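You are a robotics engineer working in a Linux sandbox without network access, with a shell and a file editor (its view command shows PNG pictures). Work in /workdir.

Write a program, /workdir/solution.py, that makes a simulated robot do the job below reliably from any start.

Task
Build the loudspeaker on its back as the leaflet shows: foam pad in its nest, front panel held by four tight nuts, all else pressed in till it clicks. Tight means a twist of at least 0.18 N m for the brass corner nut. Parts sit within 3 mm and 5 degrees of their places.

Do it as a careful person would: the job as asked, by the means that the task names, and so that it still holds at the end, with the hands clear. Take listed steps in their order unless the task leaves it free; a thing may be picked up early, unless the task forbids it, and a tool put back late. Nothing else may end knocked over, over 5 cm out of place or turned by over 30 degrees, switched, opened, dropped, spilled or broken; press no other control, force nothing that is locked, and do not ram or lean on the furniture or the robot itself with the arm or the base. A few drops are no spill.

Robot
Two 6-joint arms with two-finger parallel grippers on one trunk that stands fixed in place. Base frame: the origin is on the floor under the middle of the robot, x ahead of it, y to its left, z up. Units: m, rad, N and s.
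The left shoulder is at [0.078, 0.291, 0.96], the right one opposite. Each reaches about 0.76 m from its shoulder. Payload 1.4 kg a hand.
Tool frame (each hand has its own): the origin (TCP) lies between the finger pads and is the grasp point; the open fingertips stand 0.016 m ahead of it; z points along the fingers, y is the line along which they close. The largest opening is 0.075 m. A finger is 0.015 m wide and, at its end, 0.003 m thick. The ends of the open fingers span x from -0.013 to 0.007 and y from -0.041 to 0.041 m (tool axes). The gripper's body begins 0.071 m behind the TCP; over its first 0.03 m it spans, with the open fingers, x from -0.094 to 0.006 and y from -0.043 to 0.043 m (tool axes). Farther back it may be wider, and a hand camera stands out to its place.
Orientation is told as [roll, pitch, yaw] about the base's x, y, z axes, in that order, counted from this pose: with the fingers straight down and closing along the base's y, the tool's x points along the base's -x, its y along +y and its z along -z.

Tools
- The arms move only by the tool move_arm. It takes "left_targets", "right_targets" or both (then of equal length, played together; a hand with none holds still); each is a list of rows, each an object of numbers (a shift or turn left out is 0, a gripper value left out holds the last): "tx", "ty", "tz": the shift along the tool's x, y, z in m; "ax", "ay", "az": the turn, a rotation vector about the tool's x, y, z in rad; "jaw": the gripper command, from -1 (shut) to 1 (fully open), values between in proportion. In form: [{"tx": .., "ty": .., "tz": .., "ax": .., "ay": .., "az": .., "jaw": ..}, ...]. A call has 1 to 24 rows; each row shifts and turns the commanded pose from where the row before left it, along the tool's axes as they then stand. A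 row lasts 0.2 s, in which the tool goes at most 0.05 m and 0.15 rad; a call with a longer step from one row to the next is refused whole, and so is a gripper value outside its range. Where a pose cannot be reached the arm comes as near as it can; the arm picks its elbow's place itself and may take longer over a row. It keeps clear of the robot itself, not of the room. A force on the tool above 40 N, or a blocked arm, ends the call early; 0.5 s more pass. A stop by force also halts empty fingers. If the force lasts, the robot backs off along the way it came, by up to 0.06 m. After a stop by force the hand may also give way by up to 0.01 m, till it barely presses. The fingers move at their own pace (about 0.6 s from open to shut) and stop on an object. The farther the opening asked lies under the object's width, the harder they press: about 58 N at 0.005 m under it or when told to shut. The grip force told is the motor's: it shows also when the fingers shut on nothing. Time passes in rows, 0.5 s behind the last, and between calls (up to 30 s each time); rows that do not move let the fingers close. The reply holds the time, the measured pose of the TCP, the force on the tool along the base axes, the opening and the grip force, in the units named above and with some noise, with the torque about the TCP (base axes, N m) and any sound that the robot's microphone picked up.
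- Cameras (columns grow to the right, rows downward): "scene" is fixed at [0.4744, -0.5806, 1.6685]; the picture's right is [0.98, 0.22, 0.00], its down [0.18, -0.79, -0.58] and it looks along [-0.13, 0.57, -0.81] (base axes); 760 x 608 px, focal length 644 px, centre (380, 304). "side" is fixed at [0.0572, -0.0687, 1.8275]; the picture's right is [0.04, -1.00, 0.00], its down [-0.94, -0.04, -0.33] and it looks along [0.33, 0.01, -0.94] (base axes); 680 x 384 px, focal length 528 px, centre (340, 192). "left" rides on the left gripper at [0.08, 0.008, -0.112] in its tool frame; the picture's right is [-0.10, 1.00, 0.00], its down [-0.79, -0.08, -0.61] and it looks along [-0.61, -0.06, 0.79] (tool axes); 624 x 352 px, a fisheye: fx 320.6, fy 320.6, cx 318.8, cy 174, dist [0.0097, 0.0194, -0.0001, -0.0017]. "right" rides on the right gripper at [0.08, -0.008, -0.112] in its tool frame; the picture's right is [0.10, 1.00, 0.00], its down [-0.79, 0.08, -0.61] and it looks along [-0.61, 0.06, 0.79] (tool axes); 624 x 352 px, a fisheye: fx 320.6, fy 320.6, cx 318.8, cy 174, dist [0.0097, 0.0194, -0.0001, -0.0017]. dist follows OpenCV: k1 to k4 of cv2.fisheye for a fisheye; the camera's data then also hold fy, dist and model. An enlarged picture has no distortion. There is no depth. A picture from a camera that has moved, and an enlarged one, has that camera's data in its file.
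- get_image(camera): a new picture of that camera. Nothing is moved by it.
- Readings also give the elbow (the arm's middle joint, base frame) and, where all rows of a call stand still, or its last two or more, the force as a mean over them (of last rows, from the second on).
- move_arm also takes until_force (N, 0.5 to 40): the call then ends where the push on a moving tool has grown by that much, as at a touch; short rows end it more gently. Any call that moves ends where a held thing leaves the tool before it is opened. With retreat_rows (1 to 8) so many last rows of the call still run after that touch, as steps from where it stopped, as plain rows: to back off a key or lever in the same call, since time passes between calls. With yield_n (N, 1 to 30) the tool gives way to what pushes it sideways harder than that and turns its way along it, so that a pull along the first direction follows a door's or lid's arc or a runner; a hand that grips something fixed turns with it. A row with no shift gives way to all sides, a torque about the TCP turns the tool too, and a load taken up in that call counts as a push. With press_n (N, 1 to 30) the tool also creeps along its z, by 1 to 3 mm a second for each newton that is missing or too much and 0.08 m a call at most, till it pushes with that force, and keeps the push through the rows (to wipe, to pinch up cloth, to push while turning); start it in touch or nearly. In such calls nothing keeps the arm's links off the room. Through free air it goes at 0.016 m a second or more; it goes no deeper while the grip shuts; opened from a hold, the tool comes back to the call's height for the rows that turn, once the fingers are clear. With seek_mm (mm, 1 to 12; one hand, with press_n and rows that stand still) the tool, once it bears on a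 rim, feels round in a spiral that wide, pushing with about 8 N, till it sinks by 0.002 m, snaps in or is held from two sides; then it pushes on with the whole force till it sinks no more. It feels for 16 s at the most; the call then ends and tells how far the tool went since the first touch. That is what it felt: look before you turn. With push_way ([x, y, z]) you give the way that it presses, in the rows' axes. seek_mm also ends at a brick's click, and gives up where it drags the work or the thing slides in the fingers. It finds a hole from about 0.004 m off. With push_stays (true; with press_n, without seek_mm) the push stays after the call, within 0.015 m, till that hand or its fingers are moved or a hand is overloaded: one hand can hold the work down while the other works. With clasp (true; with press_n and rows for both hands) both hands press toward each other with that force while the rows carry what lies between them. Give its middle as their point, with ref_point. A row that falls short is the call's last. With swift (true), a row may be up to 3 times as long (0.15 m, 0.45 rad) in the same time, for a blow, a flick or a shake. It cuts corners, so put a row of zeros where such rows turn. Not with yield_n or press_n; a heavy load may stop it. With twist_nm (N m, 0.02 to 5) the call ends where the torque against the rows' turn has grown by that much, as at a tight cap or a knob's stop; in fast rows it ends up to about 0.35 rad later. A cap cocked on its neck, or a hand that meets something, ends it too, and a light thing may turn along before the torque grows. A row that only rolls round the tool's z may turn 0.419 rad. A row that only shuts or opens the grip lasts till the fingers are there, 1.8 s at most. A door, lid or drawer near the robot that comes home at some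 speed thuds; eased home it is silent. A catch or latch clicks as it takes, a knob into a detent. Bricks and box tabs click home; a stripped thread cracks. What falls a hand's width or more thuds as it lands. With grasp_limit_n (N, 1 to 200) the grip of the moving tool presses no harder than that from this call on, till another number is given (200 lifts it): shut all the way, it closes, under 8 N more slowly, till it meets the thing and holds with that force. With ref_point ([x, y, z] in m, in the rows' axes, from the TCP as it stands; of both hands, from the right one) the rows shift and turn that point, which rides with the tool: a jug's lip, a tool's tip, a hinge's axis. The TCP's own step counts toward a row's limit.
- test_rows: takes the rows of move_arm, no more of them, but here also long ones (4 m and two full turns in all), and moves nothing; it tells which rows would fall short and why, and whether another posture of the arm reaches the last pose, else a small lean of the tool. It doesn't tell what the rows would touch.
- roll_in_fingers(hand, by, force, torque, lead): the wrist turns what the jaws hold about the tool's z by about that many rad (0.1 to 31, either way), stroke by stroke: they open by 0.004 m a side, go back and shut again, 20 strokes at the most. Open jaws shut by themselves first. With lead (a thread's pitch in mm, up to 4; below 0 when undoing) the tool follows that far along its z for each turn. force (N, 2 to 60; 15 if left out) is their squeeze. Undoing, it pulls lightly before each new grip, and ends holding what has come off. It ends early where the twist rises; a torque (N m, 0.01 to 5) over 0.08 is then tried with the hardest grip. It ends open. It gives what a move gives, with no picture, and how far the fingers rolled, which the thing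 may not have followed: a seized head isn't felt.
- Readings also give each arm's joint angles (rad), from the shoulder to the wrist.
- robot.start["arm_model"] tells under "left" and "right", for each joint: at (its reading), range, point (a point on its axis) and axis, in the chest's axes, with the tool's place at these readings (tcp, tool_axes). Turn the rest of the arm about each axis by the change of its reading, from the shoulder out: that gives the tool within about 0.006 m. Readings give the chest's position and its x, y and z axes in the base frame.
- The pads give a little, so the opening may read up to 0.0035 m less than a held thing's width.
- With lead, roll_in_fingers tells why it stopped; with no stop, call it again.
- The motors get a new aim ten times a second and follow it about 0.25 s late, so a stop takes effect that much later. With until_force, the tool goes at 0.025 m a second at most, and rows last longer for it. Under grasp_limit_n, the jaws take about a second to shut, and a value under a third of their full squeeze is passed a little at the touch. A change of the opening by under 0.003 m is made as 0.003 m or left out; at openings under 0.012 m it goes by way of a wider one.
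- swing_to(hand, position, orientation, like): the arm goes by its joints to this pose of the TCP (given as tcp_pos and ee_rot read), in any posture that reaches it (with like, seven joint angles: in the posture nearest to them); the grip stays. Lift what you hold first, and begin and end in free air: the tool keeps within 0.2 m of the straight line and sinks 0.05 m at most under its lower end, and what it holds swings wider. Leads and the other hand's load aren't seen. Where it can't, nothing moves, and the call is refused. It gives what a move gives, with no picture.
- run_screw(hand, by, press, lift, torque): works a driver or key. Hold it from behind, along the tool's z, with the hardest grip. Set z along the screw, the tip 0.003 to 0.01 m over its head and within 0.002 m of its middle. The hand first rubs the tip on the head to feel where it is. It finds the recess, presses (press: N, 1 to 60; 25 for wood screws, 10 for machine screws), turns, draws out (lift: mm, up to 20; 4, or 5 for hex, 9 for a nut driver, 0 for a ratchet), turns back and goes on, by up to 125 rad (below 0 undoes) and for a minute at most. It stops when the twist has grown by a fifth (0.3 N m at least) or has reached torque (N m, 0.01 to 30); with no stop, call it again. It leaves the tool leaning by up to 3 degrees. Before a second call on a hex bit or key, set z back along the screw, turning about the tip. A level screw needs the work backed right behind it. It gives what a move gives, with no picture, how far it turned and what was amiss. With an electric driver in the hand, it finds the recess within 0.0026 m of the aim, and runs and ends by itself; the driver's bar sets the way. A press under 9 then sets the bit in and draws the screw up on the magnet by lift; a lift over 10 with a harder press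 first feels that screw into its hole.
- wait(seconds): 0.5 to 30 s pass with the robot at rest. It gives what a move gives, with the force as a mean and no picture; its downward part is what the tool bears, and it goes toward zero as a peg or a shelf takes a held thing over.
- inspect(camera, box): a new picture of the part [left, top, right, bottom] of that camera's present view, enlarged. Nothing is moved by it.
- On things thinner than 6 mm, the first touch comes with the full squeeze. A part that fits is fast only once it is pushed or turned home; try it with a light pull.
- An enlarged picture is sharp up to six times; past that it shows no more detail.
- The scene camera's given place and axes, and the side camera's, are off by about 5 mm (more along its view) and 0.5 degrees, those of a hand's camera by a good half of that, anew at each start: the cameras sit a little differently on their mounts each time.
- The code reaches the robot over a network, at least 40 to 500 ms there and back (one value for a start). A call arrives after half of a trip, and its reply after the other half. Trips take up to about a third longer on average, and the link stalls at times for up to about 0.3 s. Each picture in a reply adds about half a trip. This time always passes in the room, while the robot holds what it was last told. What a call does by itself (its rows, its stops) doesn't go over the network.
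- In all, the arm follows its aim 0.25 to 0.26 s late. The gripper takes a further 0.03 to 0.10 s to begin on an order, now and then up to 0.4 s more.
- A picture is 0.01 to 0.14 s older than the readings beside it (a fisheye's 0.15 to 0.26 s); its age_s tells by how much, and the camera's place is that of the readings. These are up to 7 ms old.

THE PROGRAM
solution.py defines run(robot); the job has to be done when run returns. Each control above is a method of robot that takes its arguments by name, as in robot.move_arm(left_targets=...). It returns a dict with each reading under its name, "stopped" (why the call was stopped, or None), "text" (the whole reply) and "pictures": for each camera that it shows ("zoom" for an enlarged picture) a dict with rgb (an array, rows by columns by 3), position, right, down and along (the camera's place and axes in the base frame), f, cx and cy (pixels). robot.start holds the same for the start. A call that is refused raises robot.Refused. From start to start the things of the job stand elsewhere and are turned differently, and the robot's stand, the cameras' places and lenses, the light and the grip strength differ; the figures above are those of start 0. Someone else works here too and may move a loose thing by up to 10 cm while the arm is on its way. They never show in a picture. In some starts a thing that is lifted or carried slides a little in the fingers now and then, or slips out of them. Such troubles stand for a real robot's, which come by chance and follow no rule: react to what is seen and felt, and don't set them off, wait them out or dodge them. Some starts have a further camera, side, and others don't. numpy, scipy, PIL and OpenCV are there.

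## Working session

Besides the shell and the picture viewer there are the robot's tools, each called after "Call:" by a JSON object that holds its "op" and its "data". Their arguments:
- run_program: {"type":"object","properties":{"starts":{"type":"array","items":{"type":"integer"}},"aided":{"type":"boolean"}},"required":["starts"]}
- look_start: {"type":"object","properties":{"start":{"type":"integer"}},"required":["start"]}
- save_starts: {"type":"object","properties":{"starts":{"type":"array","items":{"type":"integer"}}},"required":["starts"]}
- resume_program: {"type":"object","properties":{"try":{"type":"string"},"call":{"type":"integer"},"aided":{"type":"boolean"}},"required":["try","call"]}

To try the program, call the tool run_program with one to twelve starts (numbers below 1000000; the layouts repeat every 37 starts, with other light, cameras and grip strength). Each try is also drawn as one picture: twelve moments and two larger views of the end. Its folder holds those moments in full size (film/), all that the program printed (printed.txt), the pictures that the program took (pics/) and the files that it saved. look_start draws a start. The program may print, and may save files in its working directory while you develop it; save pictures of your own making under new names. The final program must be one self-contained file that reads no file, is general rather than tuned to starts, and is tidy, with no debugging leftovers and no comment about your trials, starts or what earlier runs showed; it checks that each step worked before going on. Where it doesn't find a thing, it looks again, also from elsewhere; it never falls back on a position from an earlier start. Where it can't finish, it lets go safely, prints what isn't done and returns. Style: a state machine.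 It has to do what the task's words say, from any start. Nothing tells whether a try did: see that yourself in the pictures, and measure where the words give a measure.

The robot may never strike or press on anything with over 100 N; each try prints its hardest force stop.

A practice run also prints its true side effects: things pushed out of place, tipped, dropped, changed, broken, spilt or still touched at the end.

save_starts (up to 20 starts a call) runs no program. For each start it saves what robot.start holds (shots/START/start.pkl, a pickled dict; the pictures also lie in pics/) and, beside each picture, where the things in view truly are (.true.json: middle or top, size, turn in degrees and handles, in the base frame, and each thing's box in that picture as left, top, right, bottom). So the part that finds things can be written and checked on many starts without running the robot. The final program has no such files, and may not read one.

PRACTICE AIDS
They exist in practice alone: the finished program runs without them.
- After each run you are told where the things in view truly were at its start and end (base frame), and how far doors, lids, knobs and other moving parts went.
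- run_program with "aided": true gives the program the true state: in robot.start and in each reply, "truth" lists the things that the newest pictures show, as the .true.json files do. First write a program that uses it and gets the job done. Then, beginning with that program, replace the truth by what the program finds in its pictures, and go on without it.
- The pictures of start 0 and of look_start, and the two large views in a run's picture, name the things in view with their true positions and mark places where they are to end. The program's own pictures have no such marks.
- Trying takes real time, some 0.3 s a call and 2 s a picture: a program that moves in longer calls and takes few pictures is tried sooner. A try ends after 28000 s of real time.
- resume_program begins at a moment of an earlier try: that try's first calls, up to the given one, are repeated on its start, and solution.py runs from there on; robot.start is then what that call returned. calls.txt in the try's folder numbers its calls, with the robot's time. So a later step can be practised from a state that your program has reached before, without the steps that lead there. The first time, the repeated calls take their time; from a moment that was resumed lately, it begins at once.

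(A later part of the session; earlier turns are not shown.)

```bash
cd /workdir && cat src/55_find.py src/60_plan.py
```

```text
# ---------------------------------------------------------------- finding things in pictures

BINS, UNSEEN, OUTLINE_ERROR = 8, 0.25, 0.15 * MM
# Colours as log(red / green) and log(blue / green), with their spread.
GREY, BLUE, DARK_GREEN = (0.02, -0.03, 0.11), (-0.4, 0.55, 0.3), (-0.85, -0.6, 0.3)
BRASS, YELLOW, PALE_YELLOW = (0.17, -0.85, 0.28), (0.12, -0.9, 0.17), (0.07, -0.59, 0.12)
GLARE, WOOD, GROUND = (0.02, -0.2, 0.14), (0.25, -0.5, 0.25), [(-0.27, -0.28, 0.12), (0.42, -0.65, 0.2)]
# What a part shows, however it is turned: rings (radius and height in mm) and the colours to be seen there.
LOOKS = {"crossover": [(19, 4, [DARK_GREEN, GREY]), (10, 4, [DARK_GREEN, GREY]), (26, 4, [DARK_GREEN])],
         "capacitor": [(3, 8, [BLUE])], "foam": [(17, 22, [PALE_YELLOW])], "panel": [(60, 23, [GREY])],
         "nut": [(7, 10, [BRASS, PALE_YELLOW, GLARE])], "tube": [(7, 14, [GREY])], "tweeter": [(16, 20, [GREY])],
         "woofer": [(25, 42, [YELLOW]), (45, 44, [GREY])], "ring": [(46.5, 8, [GREY])],
         "cabinet": [(45, 10, [WOOD, GREY])]}


def hue(rgb):
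    rgb = rgb.astype(np.float32) + 6
    return np.log(rgb[..., [0, 2]] / rgb[..., [1]])


def edge_field(view):
    """For each direction and pixel: how plainly an edge with that normal passes within a pixel."""
    image = view.level(1)
    gx, gy = (cv2.Sobel(image, cv2.CV_32F, *order) / 4 for order in ((1, 0), (0, 1)))
    xx, yy, xy = (gx * gx).sum(2), (gy * gy).sum(2), (gx * gy).sum(2)
    contrast = (xx + yy) / (cv2.blur(np.linalg.norm(image, axis=2), (5, 5)) + 60) ** 2
    strength, angle = contrast / (contrast + 0.1 ** 2), np.arctan2(2 * xy, xx - yy) / 2
    field = np.array([strength * np.cos(angle - k * np.pi / BINS) ** 12 for k in range(BINS)], np.float32)
    for layer in field:
        layer[:] = np.maximum(layer - cv2.blur(layer, (9, 9)) / 2, 0)
        layer[:] = cv2.GaussianBlur(cv2.dilate(layer, np.ones((3, 3))), (0, 0), 1)
    field[:, view.free == 0] = field[:, [0, -1]] = field[:, :, [0, -1]] = UNSEEN
    return field


def agreement(view, field, parts, offsets, blockers=(), spacing=5):
    """How well the parts' outlines lie on edges, for each offset of the parts."""
    points, tangents = outlines(view, parts, spacing)
    seen = clear_of(view.eye, points, parts, blockers)
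    if seen.sum() < 8:
        return np.full(len(offsets), UNSEEN)
    points, tangents = points[seen], tangents[seen]
    dx, dy = (view.project(points + 1e-4 * tangents) - view.project(points)).T
    bins = np.round(np.arctan2(dx, -dy) / np.pi * BINS).astype(int) % BINS
    a, b = (((points - view.eye) @ view.T[:3, :3]).T.astype(np.float32), (offsets @ view.T[:3, :3]).T.astype(np.float32))
    scale = np.float32(view.f) / np.maximum(a[2] + b[2][:, None], 0.01)
    u, v = (np.clip((a[k] + b[k][:, None]) * scale + np.float32(view.centre[k] + 0.5), 0, field.shape[2 - k] - 1).astype(int)
            for k in (0, 1))
    return field[bins, v, u].mean(1)


def find_board(views, kinds, tilt):
    """The pose of the board with the cabinet and the panel on it, and how well it fits the best view."""
    def parts(T):
        return [(board_shape(), T), (kinds["cabinet"].shape, T), (kinds["panel"].shape, T @ shift(np.array(PANEL_REST) * MM))]

    middle, best = np.array([0.43, 0, 0.77]), (0.0, None)
    offsets = grid(np.arange(-0.2, 0.2, 0.01), np.arange(-0.22, 0.22, 0.01), (-0.04, -0.02, 0, 0.02, 0.04))
    for view in views:
        small = view.cut(middle, 0.7, 0.005)
        field = edge_field(small)
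        turned = [shift(middle) @ spin(yaw * DEG) for yaw in range(-24, 25, 3)]
        worth = np.array([agreement(small, field, parts(T), offsets, spacing=6) for T in turned])
        for _ in range(3):
            i, j = np.unravel_index(worth.argmax(), worth.shape)
            worth[:, np.linalg.norm(offsets - offsets[j], axis=1) < 0.045] = 0
            T = shift(offsets[j]) @ turned[i]
            found = fit([view], parts(T), T[:3, 3], spreads(np.diag([0.008, 0.008, 0.015]), np.diag([tilt, tilt, 0.03])))
            T = found.move @ T
            if found.count > 100 and found.score > best[0]:
                best = found.score, shift(T[:3, 3]) @ spin(yaw_of(T))
        view.blurred.clear()
    return best


def likeness(views, kind, spots, blockers):
    """For each spot: how plainly the views show the part's colours there, with the board's or the table's round about."""
    total, seen = np.zeros(len(spots)), np.full(len(spots), 0.5)
    rings = LOOKS[kind.name] + [(kind.reach / MM + 16, 0, GROUND)]
    for view in views:
        index = np.flatnonzero(unhidden(view, spots + rings[0][1] * MM * Z, [], blockers))
        colours, worth = hue(cv2.GaussianBlur(view.rgb, (0, 0), 1)), []
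        for radius, height, hues in rings:
            like = np.max([np.exp(-0.5 * ((colours - np.float32(h[:2])) ** 2).sum(2) / h[2] ** 2) for h in hues], 0)
            pixels = view.project(spots[index, None] + (radius * around(8) + height * Z) * MM)
            u, v = np.moveaxis(np.clip(pixels + 0.5, 0, np.array(like.shape[::-1]) - 1).astype(int), -1, 0)
            worth.append(like[v, u].mean(1))
        total[index] += np.prod(worth[:-1], 0) ** (1 / len(worth[:-1])) * np.minimum(worth[-1] / 0.5, 1)
        seen[index] += 1
    return total / seen


def rests(kind, tilted):
    """The ways in which a part may rest, turned about its middle."""
    count = int(2 * np.pi * np.linalg.norm(kind.corners - kind.middle, axis=1).max() / 0.006)
    yaws = spin(np.arange(count) * 2 * np.pi / count)
    standing = yaws[:count // kind.turns + 1] if kind.turns else yaws[:1]
    if tilted:
        tilts = [pose(turn(axis * angle * DEG)) for axis in around(8) for angle in ((18,) if kind.turns else (18, 38))]
        poses = [tilt @ T for tilt in tilts for T in standing]
        lying = (kind.lying - 18 * DEG, kind.lying + 18 * DEG)
    else:
        poses, lying = list(standing) + [pose(turn(X * np.pi))] * (kind.name == "tube"), (kind.lying,)
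    if kind.lying:
        poses += [T @ pose(turn(Y * angle)) for T in yaws for angle in lying]
    return [T @ shift(-kind.middle) for T in poses]


Sighting = namedtuple("Sighting", "T score")


def refine(views, kind, T, blockers, size, lift=0.0007, tilt=0.01):
    """Fits a part near a pose, within about these spreads."""
    middle = moved(T, kind.middle)
    twists = spreads(np.diag([size, size, lift]), np.diag([tilt, tilt, min(size / kind.reach, 0.15)]))
    found = fit([view.cut(middle, kind.size + 4 * size + 0.004) for view in views], [(kind.shape, T)], middle, twists, blockers)
    return Sighting(found.move @ T, found.score if found.count > 20 else 0.0)


def track(view, thing, blockers, pivot, shifts, turns):
    """Fits a part that may have moved by these spreads (one in each row) or, if that fits plainly better, by more."""
    part = view.cut(thing.middle, thing.kind.size + 0.025)
    near, far = (fit([part], [thing.part], pivot, spreads(scale * shifts, scale * turns), blockers) for scale in (1, 4))
    found, scale = (far, 4) if far.score > near.score + 0.05 and far.count > 0.8 * near.count else (near, 1)
    # A part's apparent size tells its distance only roughly, so what was known before counts along the line of sight.
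    sight, firmness = thing.middle - view.eye, np.linalg.inv(scale ** 2 * shifts.T @ shifts)
    step = moved(found.move, pivot) - pivot
    back = sight @ firmness @ step / (sight @ firmness @ sight + (thing.kind.size / OUTLINE_ERROR) ** 2)
    return Sighting(shift(-back * sight) @ found.move @ thing.T, found.score if found.count > 15 else 0.0)


def silver_end(view, capacitor, blockers):
    """Evidence that the capacitor's top end is the silver one (above 0) or the plain blue one (below 0)."""
    evidence = 0.0
    for sign, z in ((1, 32), (-1, 0)):
        points = moved(capacitor.T, (np.vstack([2 * around(4), 4 * around(8)]) + z * Z) * MM)
        facing = sign * capacitor.T[:3, 2] @ unit(view.eye - points.mean(0))
        if facing > 0.5 and unhidden(view, points, [], blockers).mean() > 0.9:
            blue = np.median(hue(sampled(view.level(1), view.project(points)[None]))[..., 1])
            evidence += sign * facing * np.clip((0.18 - blue) / 0.15, -1, 1)
    return evidence


def locate(views, scene, kind, spot, radius, blockers, enough=0.6):
    """The best pose of a part that rests near a spot, however it is turned."""
    small = [view.cut(spot + 0.015 * Z, kind.size + radius + 0.006, 0.0008) for view in views]
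    fields = [edge_field(view) for view in small]
    steps = np.arange(-radius, radius + 1e-4, 0.002)
    offsets, best = grid(steps, steps), Sighting(None, 0.0)
    for tilted in (False, True):
        poses = [scene.dropped(kind, shift(spot) @ T, tilted) for T in rests(kind, tilted)]
        worth = np.array([sum(agreement(view, field, [(kind.shape, T)], offsets, blockers)
                              for view, field in zip(small, fields)) for T in poses])
        for i in np.argsort(-worth.max(1))[:3]:
            T = scene.dropped(kind, shift(offsets[worth[i].argmax()]) @ poses[i], tilted)
            level = refine(views, kind, T, blockers, 0.002)
            loose = refine(views, kind, level.T, blockers, 0.002, 0.004, 0.15)
            best = max(best, level, loose._replace(score=loose.score - 0.04), key=lambda found: found.score)
        if best.score > enough:
            break
    return best


def best_views(views, spot, blockers, count):
    """The views from different places that show most of the surroundings of a spot, the sharpest first."""
    points, chosen = spot + 0.012 * Z + 0.022 * around(8), []
    worth = [unhidden(view, points, [], blockers).mean() ** 3 * min(view.f / np.linalg.norm(view.eye - spot), 2000)
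             * unit(view.eye - spot)[2] for view in views]
    for i in np.argsort(worth)[::-1]:
        if worth[i] > 100 and all(np.linalg.norm(views[i].eye - other.eye) > 0.03 for other in chosen):
            chosen.append(views[i])
    return chosen[:count]


def search(views, scene, kind, wanted, others):
    """Looks all over the table for so many parts of a kind; the likeliest come first."""
    blockers = [thing.part for thing in others]
    spots = moved(scene.board, grid(np.arange(-0.26, 0.27, 0.005), np.arange(-0.56, 0.56, 0.005)))
    spots[:, 2] = scene.ground(spots, kind)
    spots = spots[Relief(scene.board, blockers + [scene.leaflet]).height(spots, 3) < spots[:, 2] + 0.003]
    colour, found = likeness(views, kind, spots, blockers), []
    unsearched = colour.copy()
    for _ in range(3 * wanted + 3):
        spot = spots[unsearched.argmax()]
        chosen = best_views(views, spot, blockers, 3)
        if unsearched.max() < max(0.08, 0.3 * colour.max()):
            break
        unsearched[np.linalg.norm(spots - spot, axis=1) < max(0.02, kind.reach / 2)] = 0
        T, score = locate(chosen, scene, kind, spot, 0.012, blockers, 0.35) if chosen else (None, 0)
        if score > 0.25:
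            under = np.linalg.norm((spots - moved(T, kind.middle))[:, :2], axis=1) < 0.007
            found.append(Sighting(T, (score + colour[under].max(initial=0)) / 2))
    kept = []
    for sighting in sorted(found, key=lambda s: -s.score):
        if all(np.linalg.norm(moved(sighting.T, kind.middle) - moved(other.T, kind.middle)) > 0.018 for other in kept):
            kept.append(sighting)
    return kept


# ---------------------------------------------------------------- planning

SPARE_OPENINGS = (0.022, 0.011)
REGRASP_COST, PICK_LIFT, HOVER = 4.0, 0.035, 0.012
Stand = namedtuple("Stand", "T opening")
Move = namedtuple("Move", "cost arm G width pick place")
Stroke = namedtuple("Stroke", "arm lean bank first middle last")


def awkwardness(arm, relief, poses, opening, lift, floor=0.0015):
    """What it costs to have the hand at each pose: infinite where it cannot be, or cannot come straight down."""
    cost = np.full(len(poses), np.inf)
    allowed = poses[:, 2, 2] < -0.45
    for T in arm.barred:
        allowed &= ((np.linalg.norm((poses - T)[:, :3, 3], axis=1) > 0.05)
                    | (np.linalg.norm((poses - T)[:, :3, :3], axis=(1, 2)) > 0.5))
    index = np.flatnonzero(allowed)
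    if len(index):
        room = np.minimum(*(arm.calibration.rough_joints(shift(0, 0, up) @ poses[index])[1] for up in (0, lift)))
        index, room = index[room > 0.04], room[room > 0.04]
    if len(index):
        clear, above = relief.clearance(poses[index], hand_points(opening))
        lean = np.arccos(np.minimum(-poses[index, 2, 2], 1))
        cost[index] = np.where((clear > 0.0018) & (above > floor),
                               (0.005 / np.maximum(clear, 1e-4)) ** 2 + 0.1 / room + (lean / 0.6) ** 2, np.inf)
    return cost


def stands(arm, relief, kind, grasps, T, lift):
    """For each grasp of a part at T: the least cost, with the hand's pose and opening at that cost."""
    poses = T @ kind.spins()[None] @ grasps.G[:, None]
    cost, opening = np.full(poses.shape[:2], np.inf), np.zeros(poses.shape[:2])
    skew = np.abs(poses[..., 2, 1])
    for width in np.unique(grasps.width):
        for extra, spare in enumerate(SPARE_OPENINGS):
            rows = (grasps.width == width)[:, None] & (skew < 0.4) & (cost > 1.5)
            wide = min(width + spare, MAX_OPENING)
            now = awkwardness(arm, relief, poses[rows], wide, lift) + 0.6 * extra + (skew[rows] / 0.3) ** 2
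            opening[rows] = np.where(now < cost[rows], wide, opening[rows])
            cost[rows] = np.minimum(now, cost[rows])
    best = np.arange(len(cost)), cost.argmin(1)
    return cost[best], poses[best], opening[best]


def route(arm, relief, goal, points):
    """Three legs of joint aims that lead to the goal: up, across and down, as low as is safe."""
    ends = arm.q, goal
    heights = [arm.calibration.true(q, STILL)[2, 3] for q in ends]
    for level in np.arange(min(heights), 1.14, 0.015):
        rises = [max(level - z, 0) for z in heights]
        tops = [arm.lifted(q, rise) for q, rise in zip(ends, rises)]
        line = np.linspace(*tops, 3 + int(np.abs(tops[1] - tops[0]).max() / 0.04))
        poses = np.array([arm.calibration.true(q, STILL) for q in line]) @ arm.grip_frame
        clear, above = relief.clearance(poses, points)
        far = np.linalg.norm(poses[-1, :3, 3] - poses[0, :3, 3]) + 0.1 * np.abs(tops[1] - tops[0]).max()
        if clear.min() > np.clip(0.25 * far, 0.004, 0.018) and above.min() > np.clip(0.5 * far, 0.004, 0.045):
            up, down = ([arm.lifted(q, rise * part) for part in (0, 0.25, 0.5, 0.75, 1)] if rise else []
                        for q, rise in zip(ends, rises))
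            return up[1:], [tops[1]], down[-2::-1]
    raise Trouble("no free way for the hand")


def viewpoint(scene, arms, point, far=1.0, facing=None):
    """An arm and a pose from which its camera shows a point well; with `facing`, from about that side."""
    R = leaning(*(grid(range(0, 360, 15), range(-10, 46, 9))[:, :2].T * DEG))
    poses = np.vstack([pose(R, point - R @ np.array(place) * far * MM)
                       for place in ((0, 0, 55), (15, 0, 80), (30, 0, 115), (30, 0, 160))])
    relief, blockers, options = scene.relief(), [scene.cabinet.part, scene.panel.part, scene.trunk], []
    for arm in arms:
        eyes = poses[:, :3, :3] @ arm.eye + poses[:, :3, 3]
        towards = unit(eyes - point)
        cost = (awkwardness(arm, relief, poses, MAX_OPENING, 0, 0.025) + 25 * np.linalg.norm(eyes - point, axis=1)
                + np.linalg.norm(arm.chain.base - point) + (-4 * towards[:, 2] if facing is None else -9 * towards @ facing))
        index = np.flatnonzero(np.isfinite(cost))
        index = index[relief.clearance(poses[index], hand_points(MAX_OPENING))[0] > 0.012]
        for i in index[np.argsort(cost[index])][:150]:
            hidden = 1 - clear_of(eyes[i], point + 0.018 * around(6), [], blockers).mean()
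            options.append((cost[i] + 12 * hidden, arm, poses[i]))
    if not options:
        raise Trouble("no place to look from")
    return min(options, key=lambda option: option[0])[1:]


def free_spots(scene, relief, arms, kind):
    """Level places with room to set a part down, a few handy ones for each arm and for both."""
    spots = moved(scene.board, grid(range(-130, 131, 10), range(-440, 451, 10)) * MM)
    spots[:, 2] = scene.ground(spots, scene.cabinet.kind)
    rings = np.vstack([r * around(12) for r in np.arange(0, 0.075, 0.008)])
    points = spots[:, None] + rings
    level = (np.abs(relief.height(points, 1) - spots[:, 2:]) < 0.002) & (points[..., 0] > scene.board[0, 3] - 0.155)
    free = np.where(level, 0.08, np.linalg.norm(rings, axis=1)).min(1)
    roomy = free > np.abs(kind.corners[:, :2]).max(0).min() + 0.008
    spots, free = spots[roomy], free[roomy]
    reach = np.array([np.linalg.norm((spots - arm.chain.base)[:, :2], axis=1) for arm in arms])
    chosen = []
    for worth in [free - 0.4 * np.abs(r - 0.33) for r in reach for _ in range(2)] + [0.5 * free - reach.max(0)] * 3:
        for other in chosen:
            worth = np.where(np.linalg.norm(spots - other, axis=1) < 0.04, -np.inf, worth)
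        if len(worth) and np.isfinite(worth.max()):
            chosen.append(spots[worth.argmax()])
    return chosen + [moved(scene.panel.T, np.array([40, 0, FACE - RIM]) * MM)] * (kind.name in ("crossover", "foam"))


def restings(scene, relief, kind, spots):
    """The poses in which a part has room to stand or lie on the spots."""
    yaws = spin(np.arange(8) * 45 * DEG)
    poses = list(yaws[:8 // kind.turns] if kind.turns else yaws[:1])
    if kind.lying:
        T = pose(turn(Y * kind.lying)) @ shift(-kind.middle)
        poses += list(yaws @ shift(-Z * moved(T, kind.corners)[:, 2].min()) @ T)
    placed = [(shift(spot) @ T, moved(T, kind.skin) + spot, spot[2]) for spot in spots for T in poses]
    return [T for T, skin, z in placed if relief.height(skin, 3).max() < z + 0.002 < scene.ground(skin, kind).min() + 0.004]


def plan_move(scene, arms, thing, seat):
    """The first move of the cheapest way to bring a part to its seat, and whether that move ends there.

    The part is set down in between if need be. Without a seat it is only put out of the way.
    """
    kind, relief, crowded = thing.kind, scene.relief(thing), scene.relief()

    def table(T, up=PICK_LIFT, relief=relief):
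        return [stands(arm, relief, kind, kind.grasps, T, up) for arm in arms]

    def best(a, b):
        options = []
        for arm, here, there in zip(arms, a, b):
            cost = here[0] + there[0] + kind.grasps.cost
            g = cost.argmin()
            options.append(Move(cost[g], arm, kind.grasps.G[g], kind.grasps.width[g],
                                Stand(here[1][g], here[2][g]), Stand(there[1][g], there[2][g])))
        return min(options, key=lambda move: move.cost)

    start, total, first, final = table(thing.T, relief=crowded), np.inf, None, True
    if seat is not None:
        goal = table(shift(0, 0, kind.short) @ seat, kind.entry - kind.short + HOVER)
        first = best(start, goal)
        total = first.cost
    if total > 3 * REGRASP_COST:
        places = restings(scene, relief, kind, free_spots(scene, crowded if seat is None else relief, arms, kind))
        stops = [table(T) for T in places if T[2, 2] > 0.9]
        onward = [REGRASP_COST + (0 if seat is None else best(stop, goal).cost) for stop in stops]
        for attempt in range(3):
            for stop, rest in zip(stops, onward):
                move = best(start, stop)
                if move.cost + rest < total:
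                    total, first, final = move.cost + rest, move, False
            if total < (5 + 2 * attempt) * REGRASP_COST or attempt == 2:
                break
            between = stops + [table(T) for T in places if attempt and T[2, 2] < 0.9]
            onward = [min((best(stop, later).cost + rest + REGRASP_COST for later, rest in zip(stops, onward)), default=np.inf)
                      for stop in between]
            stops = between
    if not np.isfinite(total):
        raise NoWay(f"no way to take the {kind.name} to its place")
    return first, final


def pinched(thing, G, hand):
    """The pose that a part takes when the pads shut on it at the grasp G: square between them, and in their middle."""
    T, across = thing.T, hand[:3, 1]
    if thing.kind.turns:
        own = min((T @ thing.kind.spins() @ G), key=lambda grasp: np.linalg.norm(gap(grasp, hand)[3:]))
    else:
        own = T @ spin(np.arctan2(*(T[:3, :3].T @ across)[1::-1]) - np.pi / 2) @ G
    angle = wrap(heading_of(hand, 0) - heading_of(own, 0))
    return shift(own[:3, 3] + across * (across @ (hand - own)[:3, 3])) @ spin(angle) @ shift(-own[:3, 3]) @ T


def plan_press(scene, arms, thing):
    """An arm and the pose in which its fingertips stand on a part to press it home."""
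    kind = thing.kind
    R = leaning(*(grid(range(0, 360, 10), range(0, 51, 5))[:, :2].T * DEG))
    points = moved(thing.T, kind.spins()[::3, :3, :3] @ kind.press.point)
    poses, relief = np.vstack([pose(R, point - R @ FINGERTIP) for point in points]), scene.relief(thing)
    costs = [awkwardness(arm, relief, poses, kind.press.opening, 0.02) for arm in arms]
    arm, cost = min(zip(arms, costs), key=lambda option: option[1].min())
    if not np.isfinite(cost.min()):
        raise Trouble(f"no way to press the {kind.name}")
    return arm, poses[cost.argmin()]


NUT_OPENING = 0.05


def on_nut(stroke, base, heading):
    """The hand's pose at a nut whose underside has its middle at `base`."""
    R = leaning(heading, stroke.lean, stroke.bank)
    pad = np.array([np.interp(stroke.lean, (0, 0.7), (0, 1.5)), 0, 11]) * MM
    tips = FINGERTIP - pad + np.outer((1, -1), Y) * 0.014
    return pose(R, base + Z * (0.003 - (R[..., 2, :] @ tips.T).min()) - R @ pad)


def nut_arc(stroke, base, first, last, hop=0.0):
    """Poses of the hand round a nut, one for each row, rising by `hop` in between."""
    parts = np.linspace(0, 1, 2 + int(abs(last - first) / np.interp(stroke.lean, (0, 0.6), (14 * DEG, 10 * DEG))))
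    return shift(np.outer(hop * np.sin(np.pi * parts), Z)) @ on_nut(stroke, base, first + (last - first) * parts)


def plan_stroke(scene, arms, nut, seat):
    """The arm, the slant of the hand and the range of headings that turn a nut farthest at one go."""
    relief, options = scene.relief(nut), []
    for arm in arms:
        towards = seat[:3, 3] - arm.chain.base
        headings = np.arctan2(towards[1], towards[0]) + np.arange(150, -151, -5) * DEG
        for lean, bank, _ in grid(range(0, 46, 5), (0, -10, 10)):
            stroke = Stroke(arm, lean * DEG, bank * DEG, 0, 0, 0)
            poses = on_nut(stroke, seat[:3, 3], headings)
            fine = np.isfinite(awkwardness(arm, relief, poses, NUT_OPENING, 0.015, 0))
            fine &= arm.calibration.rough_joints(poses)[1] > 0.1
            bounds = np.flatnonzero(np.diff(np.r_[0, fine, 0])).reshape(-1, 2)
            for first, end in bounds:
                span = min(headings[first] - headings[end - 1], 210 * DEG)
                middle = (headings[first] + headings[end - 1]) / 2
                options.append((span * (1 - lean / 130 - abs(bank) / 30),
                                stroke._replace(first=middle + span / 2, middle=middle, last=middle - span / 2)))
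    worth, stroke = max(options, key=lambda option: option[0], default=(0, None))
    if worth < 10 * DEG:
        raise Trouble("no way to turn the nut")
    return stroke
```

```bash
cd /workdir && cat src/10_math.py src/20_vision.py
```

```text
"""Builds the loudspeaker of the leaflet with two arms and their hand cameras."""
from collections import namedtuple
from contextlib import suppress
from copy import copy
from enum import Enum
from functools import cached_property

import cv2
import numpy as np
from scipy.ndimage import gaussian_filter1d, maximum_filter, maximum_filter1d
from scipy.spatial.transform import Rotation

MM = 1e-3
DEG = np.pi / 180
X, Y, Z = np.eye(3)
FINGERS_DOWN = np.diag([-1.0, 1.0, -1.0])
RNG = np.random.default_rng(0)


class Trouble(Exception):
    """A step did not work as it should; the state machine decides what follows."""


class Lost(Trouble):
    """A part is not where it was thought to be."""


class NoWay(Trouble):
    """No hand can take a part to its place."""


class Stopped(Trouble):
    """The robot ended a move early."""


class OutOfReach(Stopped):
    """The arm could not take a pose."""


# ---------------------------------------------------------------- poses

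def turn(vector):
    """Rotation matrices of one or many rotation vectors."""
    vector = np.asarray(vector, float)
    if vector.ndim == 1:
        return cv2.Rodrigues(vector)[0]
    return Rotation.from_rotvec(vector).as_matrix()


def rotvec(R):
    return Rotation.from_matrix(R).as_rotvec()


def pose(R=None, p=(0, 0, 0)):
    R = np.eye(3) if R is None else np.asarray(R)
    p = np.asarray(p, float)
    T = np.zeros(np.broadcast_shapes(R.shape[:-2], p.shape[:-1]) + (4, 4))
    T[..., :3, :3], T[..., :3, 3], T[..., 3, 3] = R, p, 1
    return T


def shift(*p):
    return pose(None, p[0] if len(p) == 1 else p)


def spin(angle):
    return pose(turn(np.multiply.outer(angle, Z)))


def inv(T):
    R = np.swapaxes(T[..., :3, :3], -1, -2)
    return pose(R, -(R @ T[..., :3, 3:])[..., 0])


def moved(T, points):
    return np.asarray(points) @ T[:3, :3].T + T[:3, 3]


def unit(v):
    v = np.asarray(v, float)
    return v / np.maximum(np.linalg.norm(v, axis=-1, keepdims=True), 1e-12)


def wrap(angle):
    return (angle + np.pi) % (2 * np.pi) - np.pi


def around(count):
    """So many level unit vectors, evenly spread."""
    angles = np.arange(count) * 2 * np.pi / count
    return np.c_[np.cos(angles), np.sin(angles), np.zeros(count)]


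def grid(xs, ys, zs=(0,)):
    return np.stack(np.meshgrid(xs, ys, zs, indexing="ij"), -1).reshape(-1, 3)


def yaw_of(T):
    return np.arctan2(T[1, 0], T[0, 0])


def heading_of(T, near):
    """The heading of a hand, counted within half a turn of another."""
    return near + wrap(np.arctan2(-T[0, 1], T[1, 1]) - near)


def tilt_of(T):
    return np.arccos(np.clip(T[2, 2], -1, 1))


def swing(a, b):
    """The shortest rotation that takes direction a to direction b."""
    axis = np.cross(a, b) + 1e-9 * np.cross(a, (1, 2, 3))
    return turn(unit(axis) * np.arctan2(np.linalg.norm(axis), np.dot(a, b)))


def blend(A, B, parts):
    """Poses from A to B: straight in place, evenly turned."""
    parts = np.asarray(parts, float)[:, None]
    w = rotvec(A[:3, :3].T @ B[:3, :3])
    return pose(A[:3, :3] @ turn(parts * w), A[:3, 3] + parts * (B[:3, 3] - A[:3, 3]))


def gap(A, B):
    """Shift and rotation vector, in the outer frame, that take pose A to pose B."""
    return np.r_[B[:3, 3] - A[:3, 3], rotvec(B[:3, :3] @ A[:3, :3].T)]


def leaning(heading, lean, bank=0.0):
    """Tool axes with the fingers leaning by `lean` from straight down towards `heading`."""
    heading, lean, bank = np.broadcast_arrays(heading, lean, bank)
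    return (turn(np.multiply.outer(heading, Z)) @ turn(np.multiply.outer(-lean, Y))
            @ turn(np.multiply.outer(bank, X)) @ FINGERS_DOWN)


# ---------------------------------------------------------------- shapes and pictures

class Shape:
    """A thing as solids (which hide and collide) and outlines (which are fitted). Sizes go in as mm."""

    def __init__(self):
        self.solids, self.lines, self.circles, self.barrels = [], [], [], []

    def line(self, a, b):
        self.lines.append((np.array(a) * MM, np.array(b) * MM))
        return self

    def rect(self, low, high, z):
        corners = [(low[0], low[1], z), (high[0], low[1], z), (high[0], high[1], z), (low[0], high[1], z)]
        for i in range(4):
            self.line(corners[i - 1], corners[i])
        return self

    def circle(self, x, y, z, r):
        self.circles.append((np.array([x, y, z]) * MM, r * MM))
        return self

    def box(self, low, high, edges="", holes=()):
        """edges: t(op), s(ides), b(ottom)."""
        low, high = np.minimum(low, high), np.maximum(low, high)
        self.solids.append(("box", low * MM, high * MM, np.reshape(holes, (-1, 3)) * MM))
        for key, z in (("t", high[2]), ("b", low[2])):
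            if key in edges:
                self.rect(low, high, z)
        if "s" in edges:
            for x in (low[0], high[0]):
                for y in (low[1], high[1]):
                    self.line((x, y, low[2]), (x, y, high[2]))
        return self

    def cylinder(self, x, y, r, z0, z1, edges="", bore=0.0):
        """edges: as for a box, and T, B for the two ends of the bore."""
        holes = np.reshape([(x, y, bore)] if bore else [], (-1, 3))
        self.solids.append(("cylinder", np.array([x, y, z0]) * MM, np.array([r, r, z1]) * MM, holes * MM))
        for key, z, radius in (("t", z1, r), ("b", z0, r), ("T", z1, bore), ("B", z0, bore)):
            if key in edges:
                self.circle(x, y, z, radius)
        if "s" in edges:
            self.barrels.append((np.array([x, y]) * MM, r * MM, z0 * MM, z1 * MM))
        return self

    def hulls(self):
        """The corners of each solid, with its holes."""
        for kind, a, b, holes in self.solids:
            if kind == "box":
                yield np.array([(x, y, z) for z in (a[2], b[2]) for x in (a[0], b[0]) for y in (a[1], b[1])]), holes
            else:
                yield np.vstack([np.r_[a[:2], z] + b[0] * around(20) for z in (a[2], b[2])]), holes

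    def corners(self):
        return np.vstack([corners for corners, _ in self.hulls()])

    @cached_property
    def ball(self):
        """The middle and radius of a ball that holds all solids."""
        corners = self.corners()
        middle = (corners.min(0) + corners.max(0)) / 2
        return middle, np.linalg.norm(corners - middle, axis=1).max() + 2 * MM

    def outline(self, eye, pitch):
        """Points and tangents along all outlines as seen from the eye, `pitch` rad apart."""
        lines = list(self.lines)
        for centre, r, z0, z1 in self.barrels:
            d = eye[:2] - centre
            if np.linalg.norm(d) > r:
                for a in np.arctan2(d[1], d[0]) + np.array([1, -1]) * np.arccos(r / np.linalg.norm(d)):
                    p = centre + r * np.array([np.cos(a), np.sin(a)])
                    lines.append((np.r_[p, z0], np.r_[p, z1]))
        points, tangents = [np.zeros((0, 3))], [np.zeros((0, 3))]
        for a, b in lines:
            n = int(np.clip(np.linalg.norm(b - a) / (pitch * max(np.linalg.norm((a + b) / 2 - eye), 0.08)), 1, 40))
            points.append(a + np.outer((np.arange(n) + 0.5) / n, b - a))
            tangents.append(np.tile(unit(b - a), (n, 1)))
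        for centre, r in self.circles:
            ring = around(int(np.clip(2 * np.pi * r / (pitch * np.linalg.norm(centre - eye)), 12, 80)))
            points.append(centre + r * ring)
            tangents.append(np.cross(Z, ring))
        return np.vstack(points), np.vstack(tangents)

    def hides(self, eye, points, grow):
        d = points - eye
        d = np.where(np.abs(d) < 1e-9, 1e-9, d)
        hidden = np.zeros(len(points), bool)
        for kind, a, b, holes in self.solids:
            t0, t1 = (a - grow - eye) / d, (b + grow - eye) / d
            near, far = np.minimum(t0, t1), np.maximum(t0, t1)
            if kind == "box":
                near, far = near.max(1), far.min(1)
            else:
                o, flat = eye[:2] - a[:2], (d[:, :2] ** 2).sum(1)
                mid = -d[:, :2] @ o
                half = np.sqrt(np.maximum(mid * mid - flat * (o @ o - (b[0] + grow) ** 2), 0))
                near, far = np.maximum(near[:, 2], (mid - half) / flat), np.minimum(far[:, 2], (mid + half) / flat)
            near, far = np.maximum(near, 0), np.minimum(far, 1)
            hit = near < far
            for x, y, r in holes:
                hit &= np.maximum(*[np.linalg.norm(eye[:2] + t[:, None] * d[:, :2] - (x, y), axis=1)
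                                    for t in (near, far)]) > r - grow
            hidden |= hit
        return hidden


class View:
    """A pinhole picture with its camera's pose; `free` marks the pixels that the hands do not cover."""

    def __init__(self, picture):
        self.rgb = np.asarray(picture["rgb"])
        self.f, self.centre = picture["f"], np.array([picture["cx"], picture["cy"]]) - 0.5
        u, _, vt = np.linalg.svd(np.array([picture["right"], picture["down"], picture["along"]]).T)
        self.T = pose(u @ vt, picture["position"])
        self.free = np.ones(self.rgb.shape[:2], np.uint8)
        self.blurred = {}

    @property
    def eye(self):
        return self.T[:3, 3]

    def project(self, points):
        c = (np.asarray(points) - self.eye) @ self.T[:3, :3]
        return c[..., :2] / np.maximum(c[..., 2:], 1e-4) * self.f + self.centre

    def ray(self, pixels):
        d = (np.asarray(pixels) - self.centre) / self.f
        return np.concatenate([d, np.ones_like(d[..., :1])], -1) @ self.T[:3, :3].T

    def shows(self, points, rim=4):
        pixels = self.project(points)
        inside = (pixels > rim).all(-1) & (pixels < np.array(self.free.shape[::-1]) - rim - 1).all(-1)
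        inside &= (points - self.eye) @ self.T[:3, 2] > 0.02
        inside[inside] = self.free[tuple(pixels[inside].round().astype(int).T[::-1])] > 0
        return inside

    def cover(self, hulls):
        for hull in hulls:
            if ((hull - self.eye) @ self.T[:3, 2] > 0.005).all():
                corners = np.clip(self.project(hull), -9000, 9000).round().astype(np.int32)
                cv2.fillConvexPoly(self.free, cv2.convexHull(corners), 0)

    def cut(self, middle, radius, pitch=0.0):
        """The part of the view round a point, with pixels no finer than `pitch` m there."""
        size = np.array(self.free.shape[::-1])
        pixels = self.project(middle + radius * np.vstack([around(8), Z / 2, -Z / 2]))
        low = np.clip(pixels.min(0) - 8, 0, size - 16).astype(int)
        high = np.clip(pixels.max(0) + 8, low + 16, size).astype(int)
        part, window = copy(self), np.s_[low[1]:high[1], low[0]:high[0]]
        part.rgb, part.free, part.centre, part.blurred = self.rgb[window], self.free[window], self.centre - low, {}
        scale = np.linalg.norm(middle - self.eye) / max(self.f * pitch, 1e-9)
        if scale < 1:
            part.rgb = cv2.resize(part.rgb, None, fx=scale, fy=scale, interpolation=cv2.INTER_AREA)
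            part.free = cv2.resize(part.free, None, fx=scale, fy=scale, interpolation=cv2.INTER_NEAREST)
            part.f, part.centre = self.f * scale, (part.centre + 0.5) * scale - 0.5
        return part

    def level(self, k):
        if k not in self.blurred:
            self.blurred[k] = cv2.GaussianBlur(self.rgb.astype(np.float32), (0, 0), 0.8 * k)
        return self.blurred[k]


def sampled(image, pixels, mode=cv2.INTER_LINEAR):
    return cv2.remap(image, pixels.astype(np.float32), None, mode, borderMode=cv2.BORDER_REPLICATE)


def clear_of(eye, points, parts, blockers):
    """Which of the points can be seen from the eye, given the parts they lie on and other things round about."""
    seen = np.ones(len(points), bool)
    for things, grow in ((parts, -0.25 * MM), (blockers, 1.5 * MM)):
        for shape, T in [part for part in things if part[0].solids]:
            rays, centre = unit(points - eye), moved(T, shape.ball[0]) - eye
            index = np.flatnonzero(seen & (centre @ centre - (rays @ centre) ** 2 < shape.ball[1] ** 2))
            if len(index):
                back = inv(T)
                seen[index] = ~shape.hides(moved(back, eye), moved(back, points[index]), grow)
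    return seen


def unhidden(view, points, parts, blockers):
    seen = view.shows(points)
    seen[seen] = clear_of(view.eye, points[seen], parts, blockers)
    return seen


def outlines(view, parts, spacing):
    """Points and tangents along the parts' outlines, so many pixels apart."""
    found = [shape.outline(moved(inv(T), view.eye), spacing / min(view.f, 700)) for shape, T in parts]
    return (np.vstack([moved(T, points) for (points, _), (_, T) in zip(found, parts)]),
            np.vstack([tangents @ T[:3, :3].T for (_, tangents), (_, T) in zip(found, parts)]))


def outline_in(view, parts, blockers, pivot, spacing=7):
    """Visible outline points: their pixels, tangents and normals, and how a twist about the pivot shifts them."""
    points, tangents = outlines(view, parts, spacing)
    seen = unhidden(view, points, parts, blockers)
    points, tangents = points[seen], tangents[seen]
    pixels, c = view.project(points), (points - view.eye) @ view.T[:3, :3]
    along = unit(view.project(points + 1e-4 * tangents) - pixels)
    across = along[:, ::-1] * [-1, 1]
    slope = (np.c_[across, -(across * c[:, :2]).sum(1) / c[:, 2]] * view.f / c[:, 2:]) @ view.T[:3, :3].T
    return pixels, along, across, np.c_[slope, np.cross(points - pivot, slope)], points


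def edges_across(view, pixels, along, across, k, reach):
    """Strength (0 to 1) and place of the picture's edges across each outline point, in steps of k pixels."""
    line = pixels[:, None] + (np.arange(-reach - 1, reach + 2) * k)[None, :, None] * across[:, None]
    taps = [sampled(view.level(k), line + a * k * along[:, None]) for a in (-2, 0, 2)]
    colour = sum(taps) / 3
    step = np.linalg.norm(colour[:, 2:] - colour[:, :-2], axis=2)
    drift = np.linalg.norm(taps[2] - taps[0], axis=2)[:, 1:-1] / 2
    light = gaussian_filter1d(np.linalg.norm(colour, axis=2), 3, axis=1)[:, 1:-1]
    contrast = np.maximum(step - drift, 0) / (light + 60)
    left, mid, right = step[:, :-2], step[:, 1:-1], step[:, 2:]
    peak = np.pad((mid >= left) & (mid > right), ((0, 0), (1, 1)))
    between = np.pad(np.clip((left - right) / np.minimum(2 * (left - 2 * mid + right), -1e-6), -0.5, 0.5), ((0, 0), (1, 1)))
    peak &= (contrast > 0.02) & (sampled(view.free, line[:, 1:-1], cv2.INTER_NEAREST) > 0)
    return peak * contrast ** 2 / (contrast ** 2 + 0.07 ** 2), between + np.arange(-reach, reach + 1)


EDGE_TRUST = 0.15


def settle(J, strength, place, x, spent, widths):
    """Least squares on the linearised outline, each point drawn to the edges near it; x counts in spreads."""
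    for width in widths:
        miss = place - (J @ x)[:, None]
        pull = strength * np.exp(-0.5 * (miss / width) ** 2)
        total = pull.sum(1)
        weight = total / (total + 0.15) * EDGE_TRUST / width ** 2
        mean = (pull * miss).sum(1) / np.maximum(total, 1e-9)
        x = x + np.linalg.solve(J.T @ (J * weight[:, None]) + np.eye(len(x)), J.T @ (weight * mean) - x - spent)
    hits = (strength * np.exp(-0.5 * ((place - (J @ x)[:, None]) / 1.2) ** 2)).max(1)
    return x, hits, weight


def promising(J, strength, reach):
    """A few different twists that lay much of the outline on edges, by random search."""
    soft = gaussian_filter1d(maximum_filter1d(strength, 3, axis=1), 1.2, axis=1)
    soft[:, [0, -1]] = 0
    tries = RNG.normal(size=(2000, J.shape[1])) * RNG.uniform(0.4, 1.3, (2000, 1))
    for scatter in (0.25, 0.1, 0):
        worth = soft[np.arange(len(J)), np.clip((tries @ J.T + reach + 0.5).astype(int), 0, 2 * reach)].sum(1)
        tries = tries[np.argsort(0.5 * (tries ** 2).sum(1) - EDGE_TRUST * worth)[:40]]
        if scatter:
            tries = np.vstack([tries] + [tries + RNG.normal(size=tries.shape) * scatter for _ in range(25)])
    starts = [np.zeros(J.shape[1])]
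    for x in tries:
        if len(starts) < 7 and all(np.abs(J @ (x - other)).mean() > 1.5 for other in starts):
            starts.append(x)
    return starts


def spreads(shifts=(), turns=()):
    """The twists that a fit may use, one column for each, as large as is usual."""
    return np.array([np.r_[s, 0, 0, 0] for s in shifts] + [np.r_[0, 0, 0, w] for w in turns], float).T


Fit = namedtuple("Fit", "move score count information")


def fit(views, parts, pivot, twists, blockers=(), search=True):
    """Moves the parts together about the pivot, till their outlines lie on the edges in the pictures."""
    move, spent, spans = np.eye(4), np.zeros(twists.shape[1]), None
    for turn_no in range(6):
        now, centre = [(shape, move @ T) for shape, T in parts], moved(move, pivot)
        seen = [outline_in(view, now, blockers, centre) for view in views]
        if sum(len(o[0]) for o in seen) < 10:
            return Fit(np.eye(4), 0.0, 0, np.zeros((6, 6)))
        if spans is None:
            spans = [2.5 * np.percentile(np.linalg.norm(o[3] @ twists, axis=1), 75) if search and len(o[0]) else 6
                     for o in seen]
        steps = [int(np.clip(np.ceil(span / 24), 1, 6)) for span in spans]
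        reach = int(np.clip(max(span / k for span, k in zip(spans, steps)) * 1.3 + 3, 7, 40))
        found = [edges_across(view, *o[:3], k, reach) + (o[3] / k,) for view, o, k in zip(views, seen, steps) if len(o[0])]
        strength, place, slopes = (np.vstack(column) for column in zip(*found))
        J = slopes @ twists
        starts = promising(J, strength, reach) if search and turn_no == 0 else [0 * spent]
        widths = (3, 2.5, 2, 1.5, 1.2, 1, 1) if turn_no < 2 else (1.5, 1.2, 1, 1, 0.8, 0.8)
        x, hits, weight = max((settle(J, strength, place, x, spent, widths) for x in starts),
                              key=lambda s: 2 * EDGE_TRUST * s[1].sum() - 0.5 * ((s[0] + spent) ** 2).sum())
        spent, twist = spent + x, twists @ x
        move = pose(turn(twist[3:]), centre + twist[:3]) @ shift(-centre) @ move
        if turn_no and max(steps) == 1 and np.abs(J @ x).max() < 0.5:
            break
        spans = [min(span / 2.5, 8 * k) for span, k in zip(spans, steps)]
    return Fit(move, float(hits.mean()), len(hits), slopes.T @ (slopes * weight[:, None]))


def fit_hard(views, parts, pivot, twists, blockers=(), enough=0.68, tries=45):
    """As fit, but begins anew from other places till the outlines lie well."""
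    best = fit(views, parts, pivot, twists, blockers)
    for attempt in range(tries):
        if best.score > enough:
            break
        twist = twists @ RNG.normal(size=twists.shape[1])
        start = pose(turn(twist[3:]), pivot + twist[:3]) @ shift(-pivot) if attempt % 3 else best.move
        found = fit(views, [(shape, start @ T) for shape, T in parts], pivot, twists, blockers)
        if found.score > best.score and found.count > best.count / 2:
            best = found._replace(move=found.move @ start)
    return best
```

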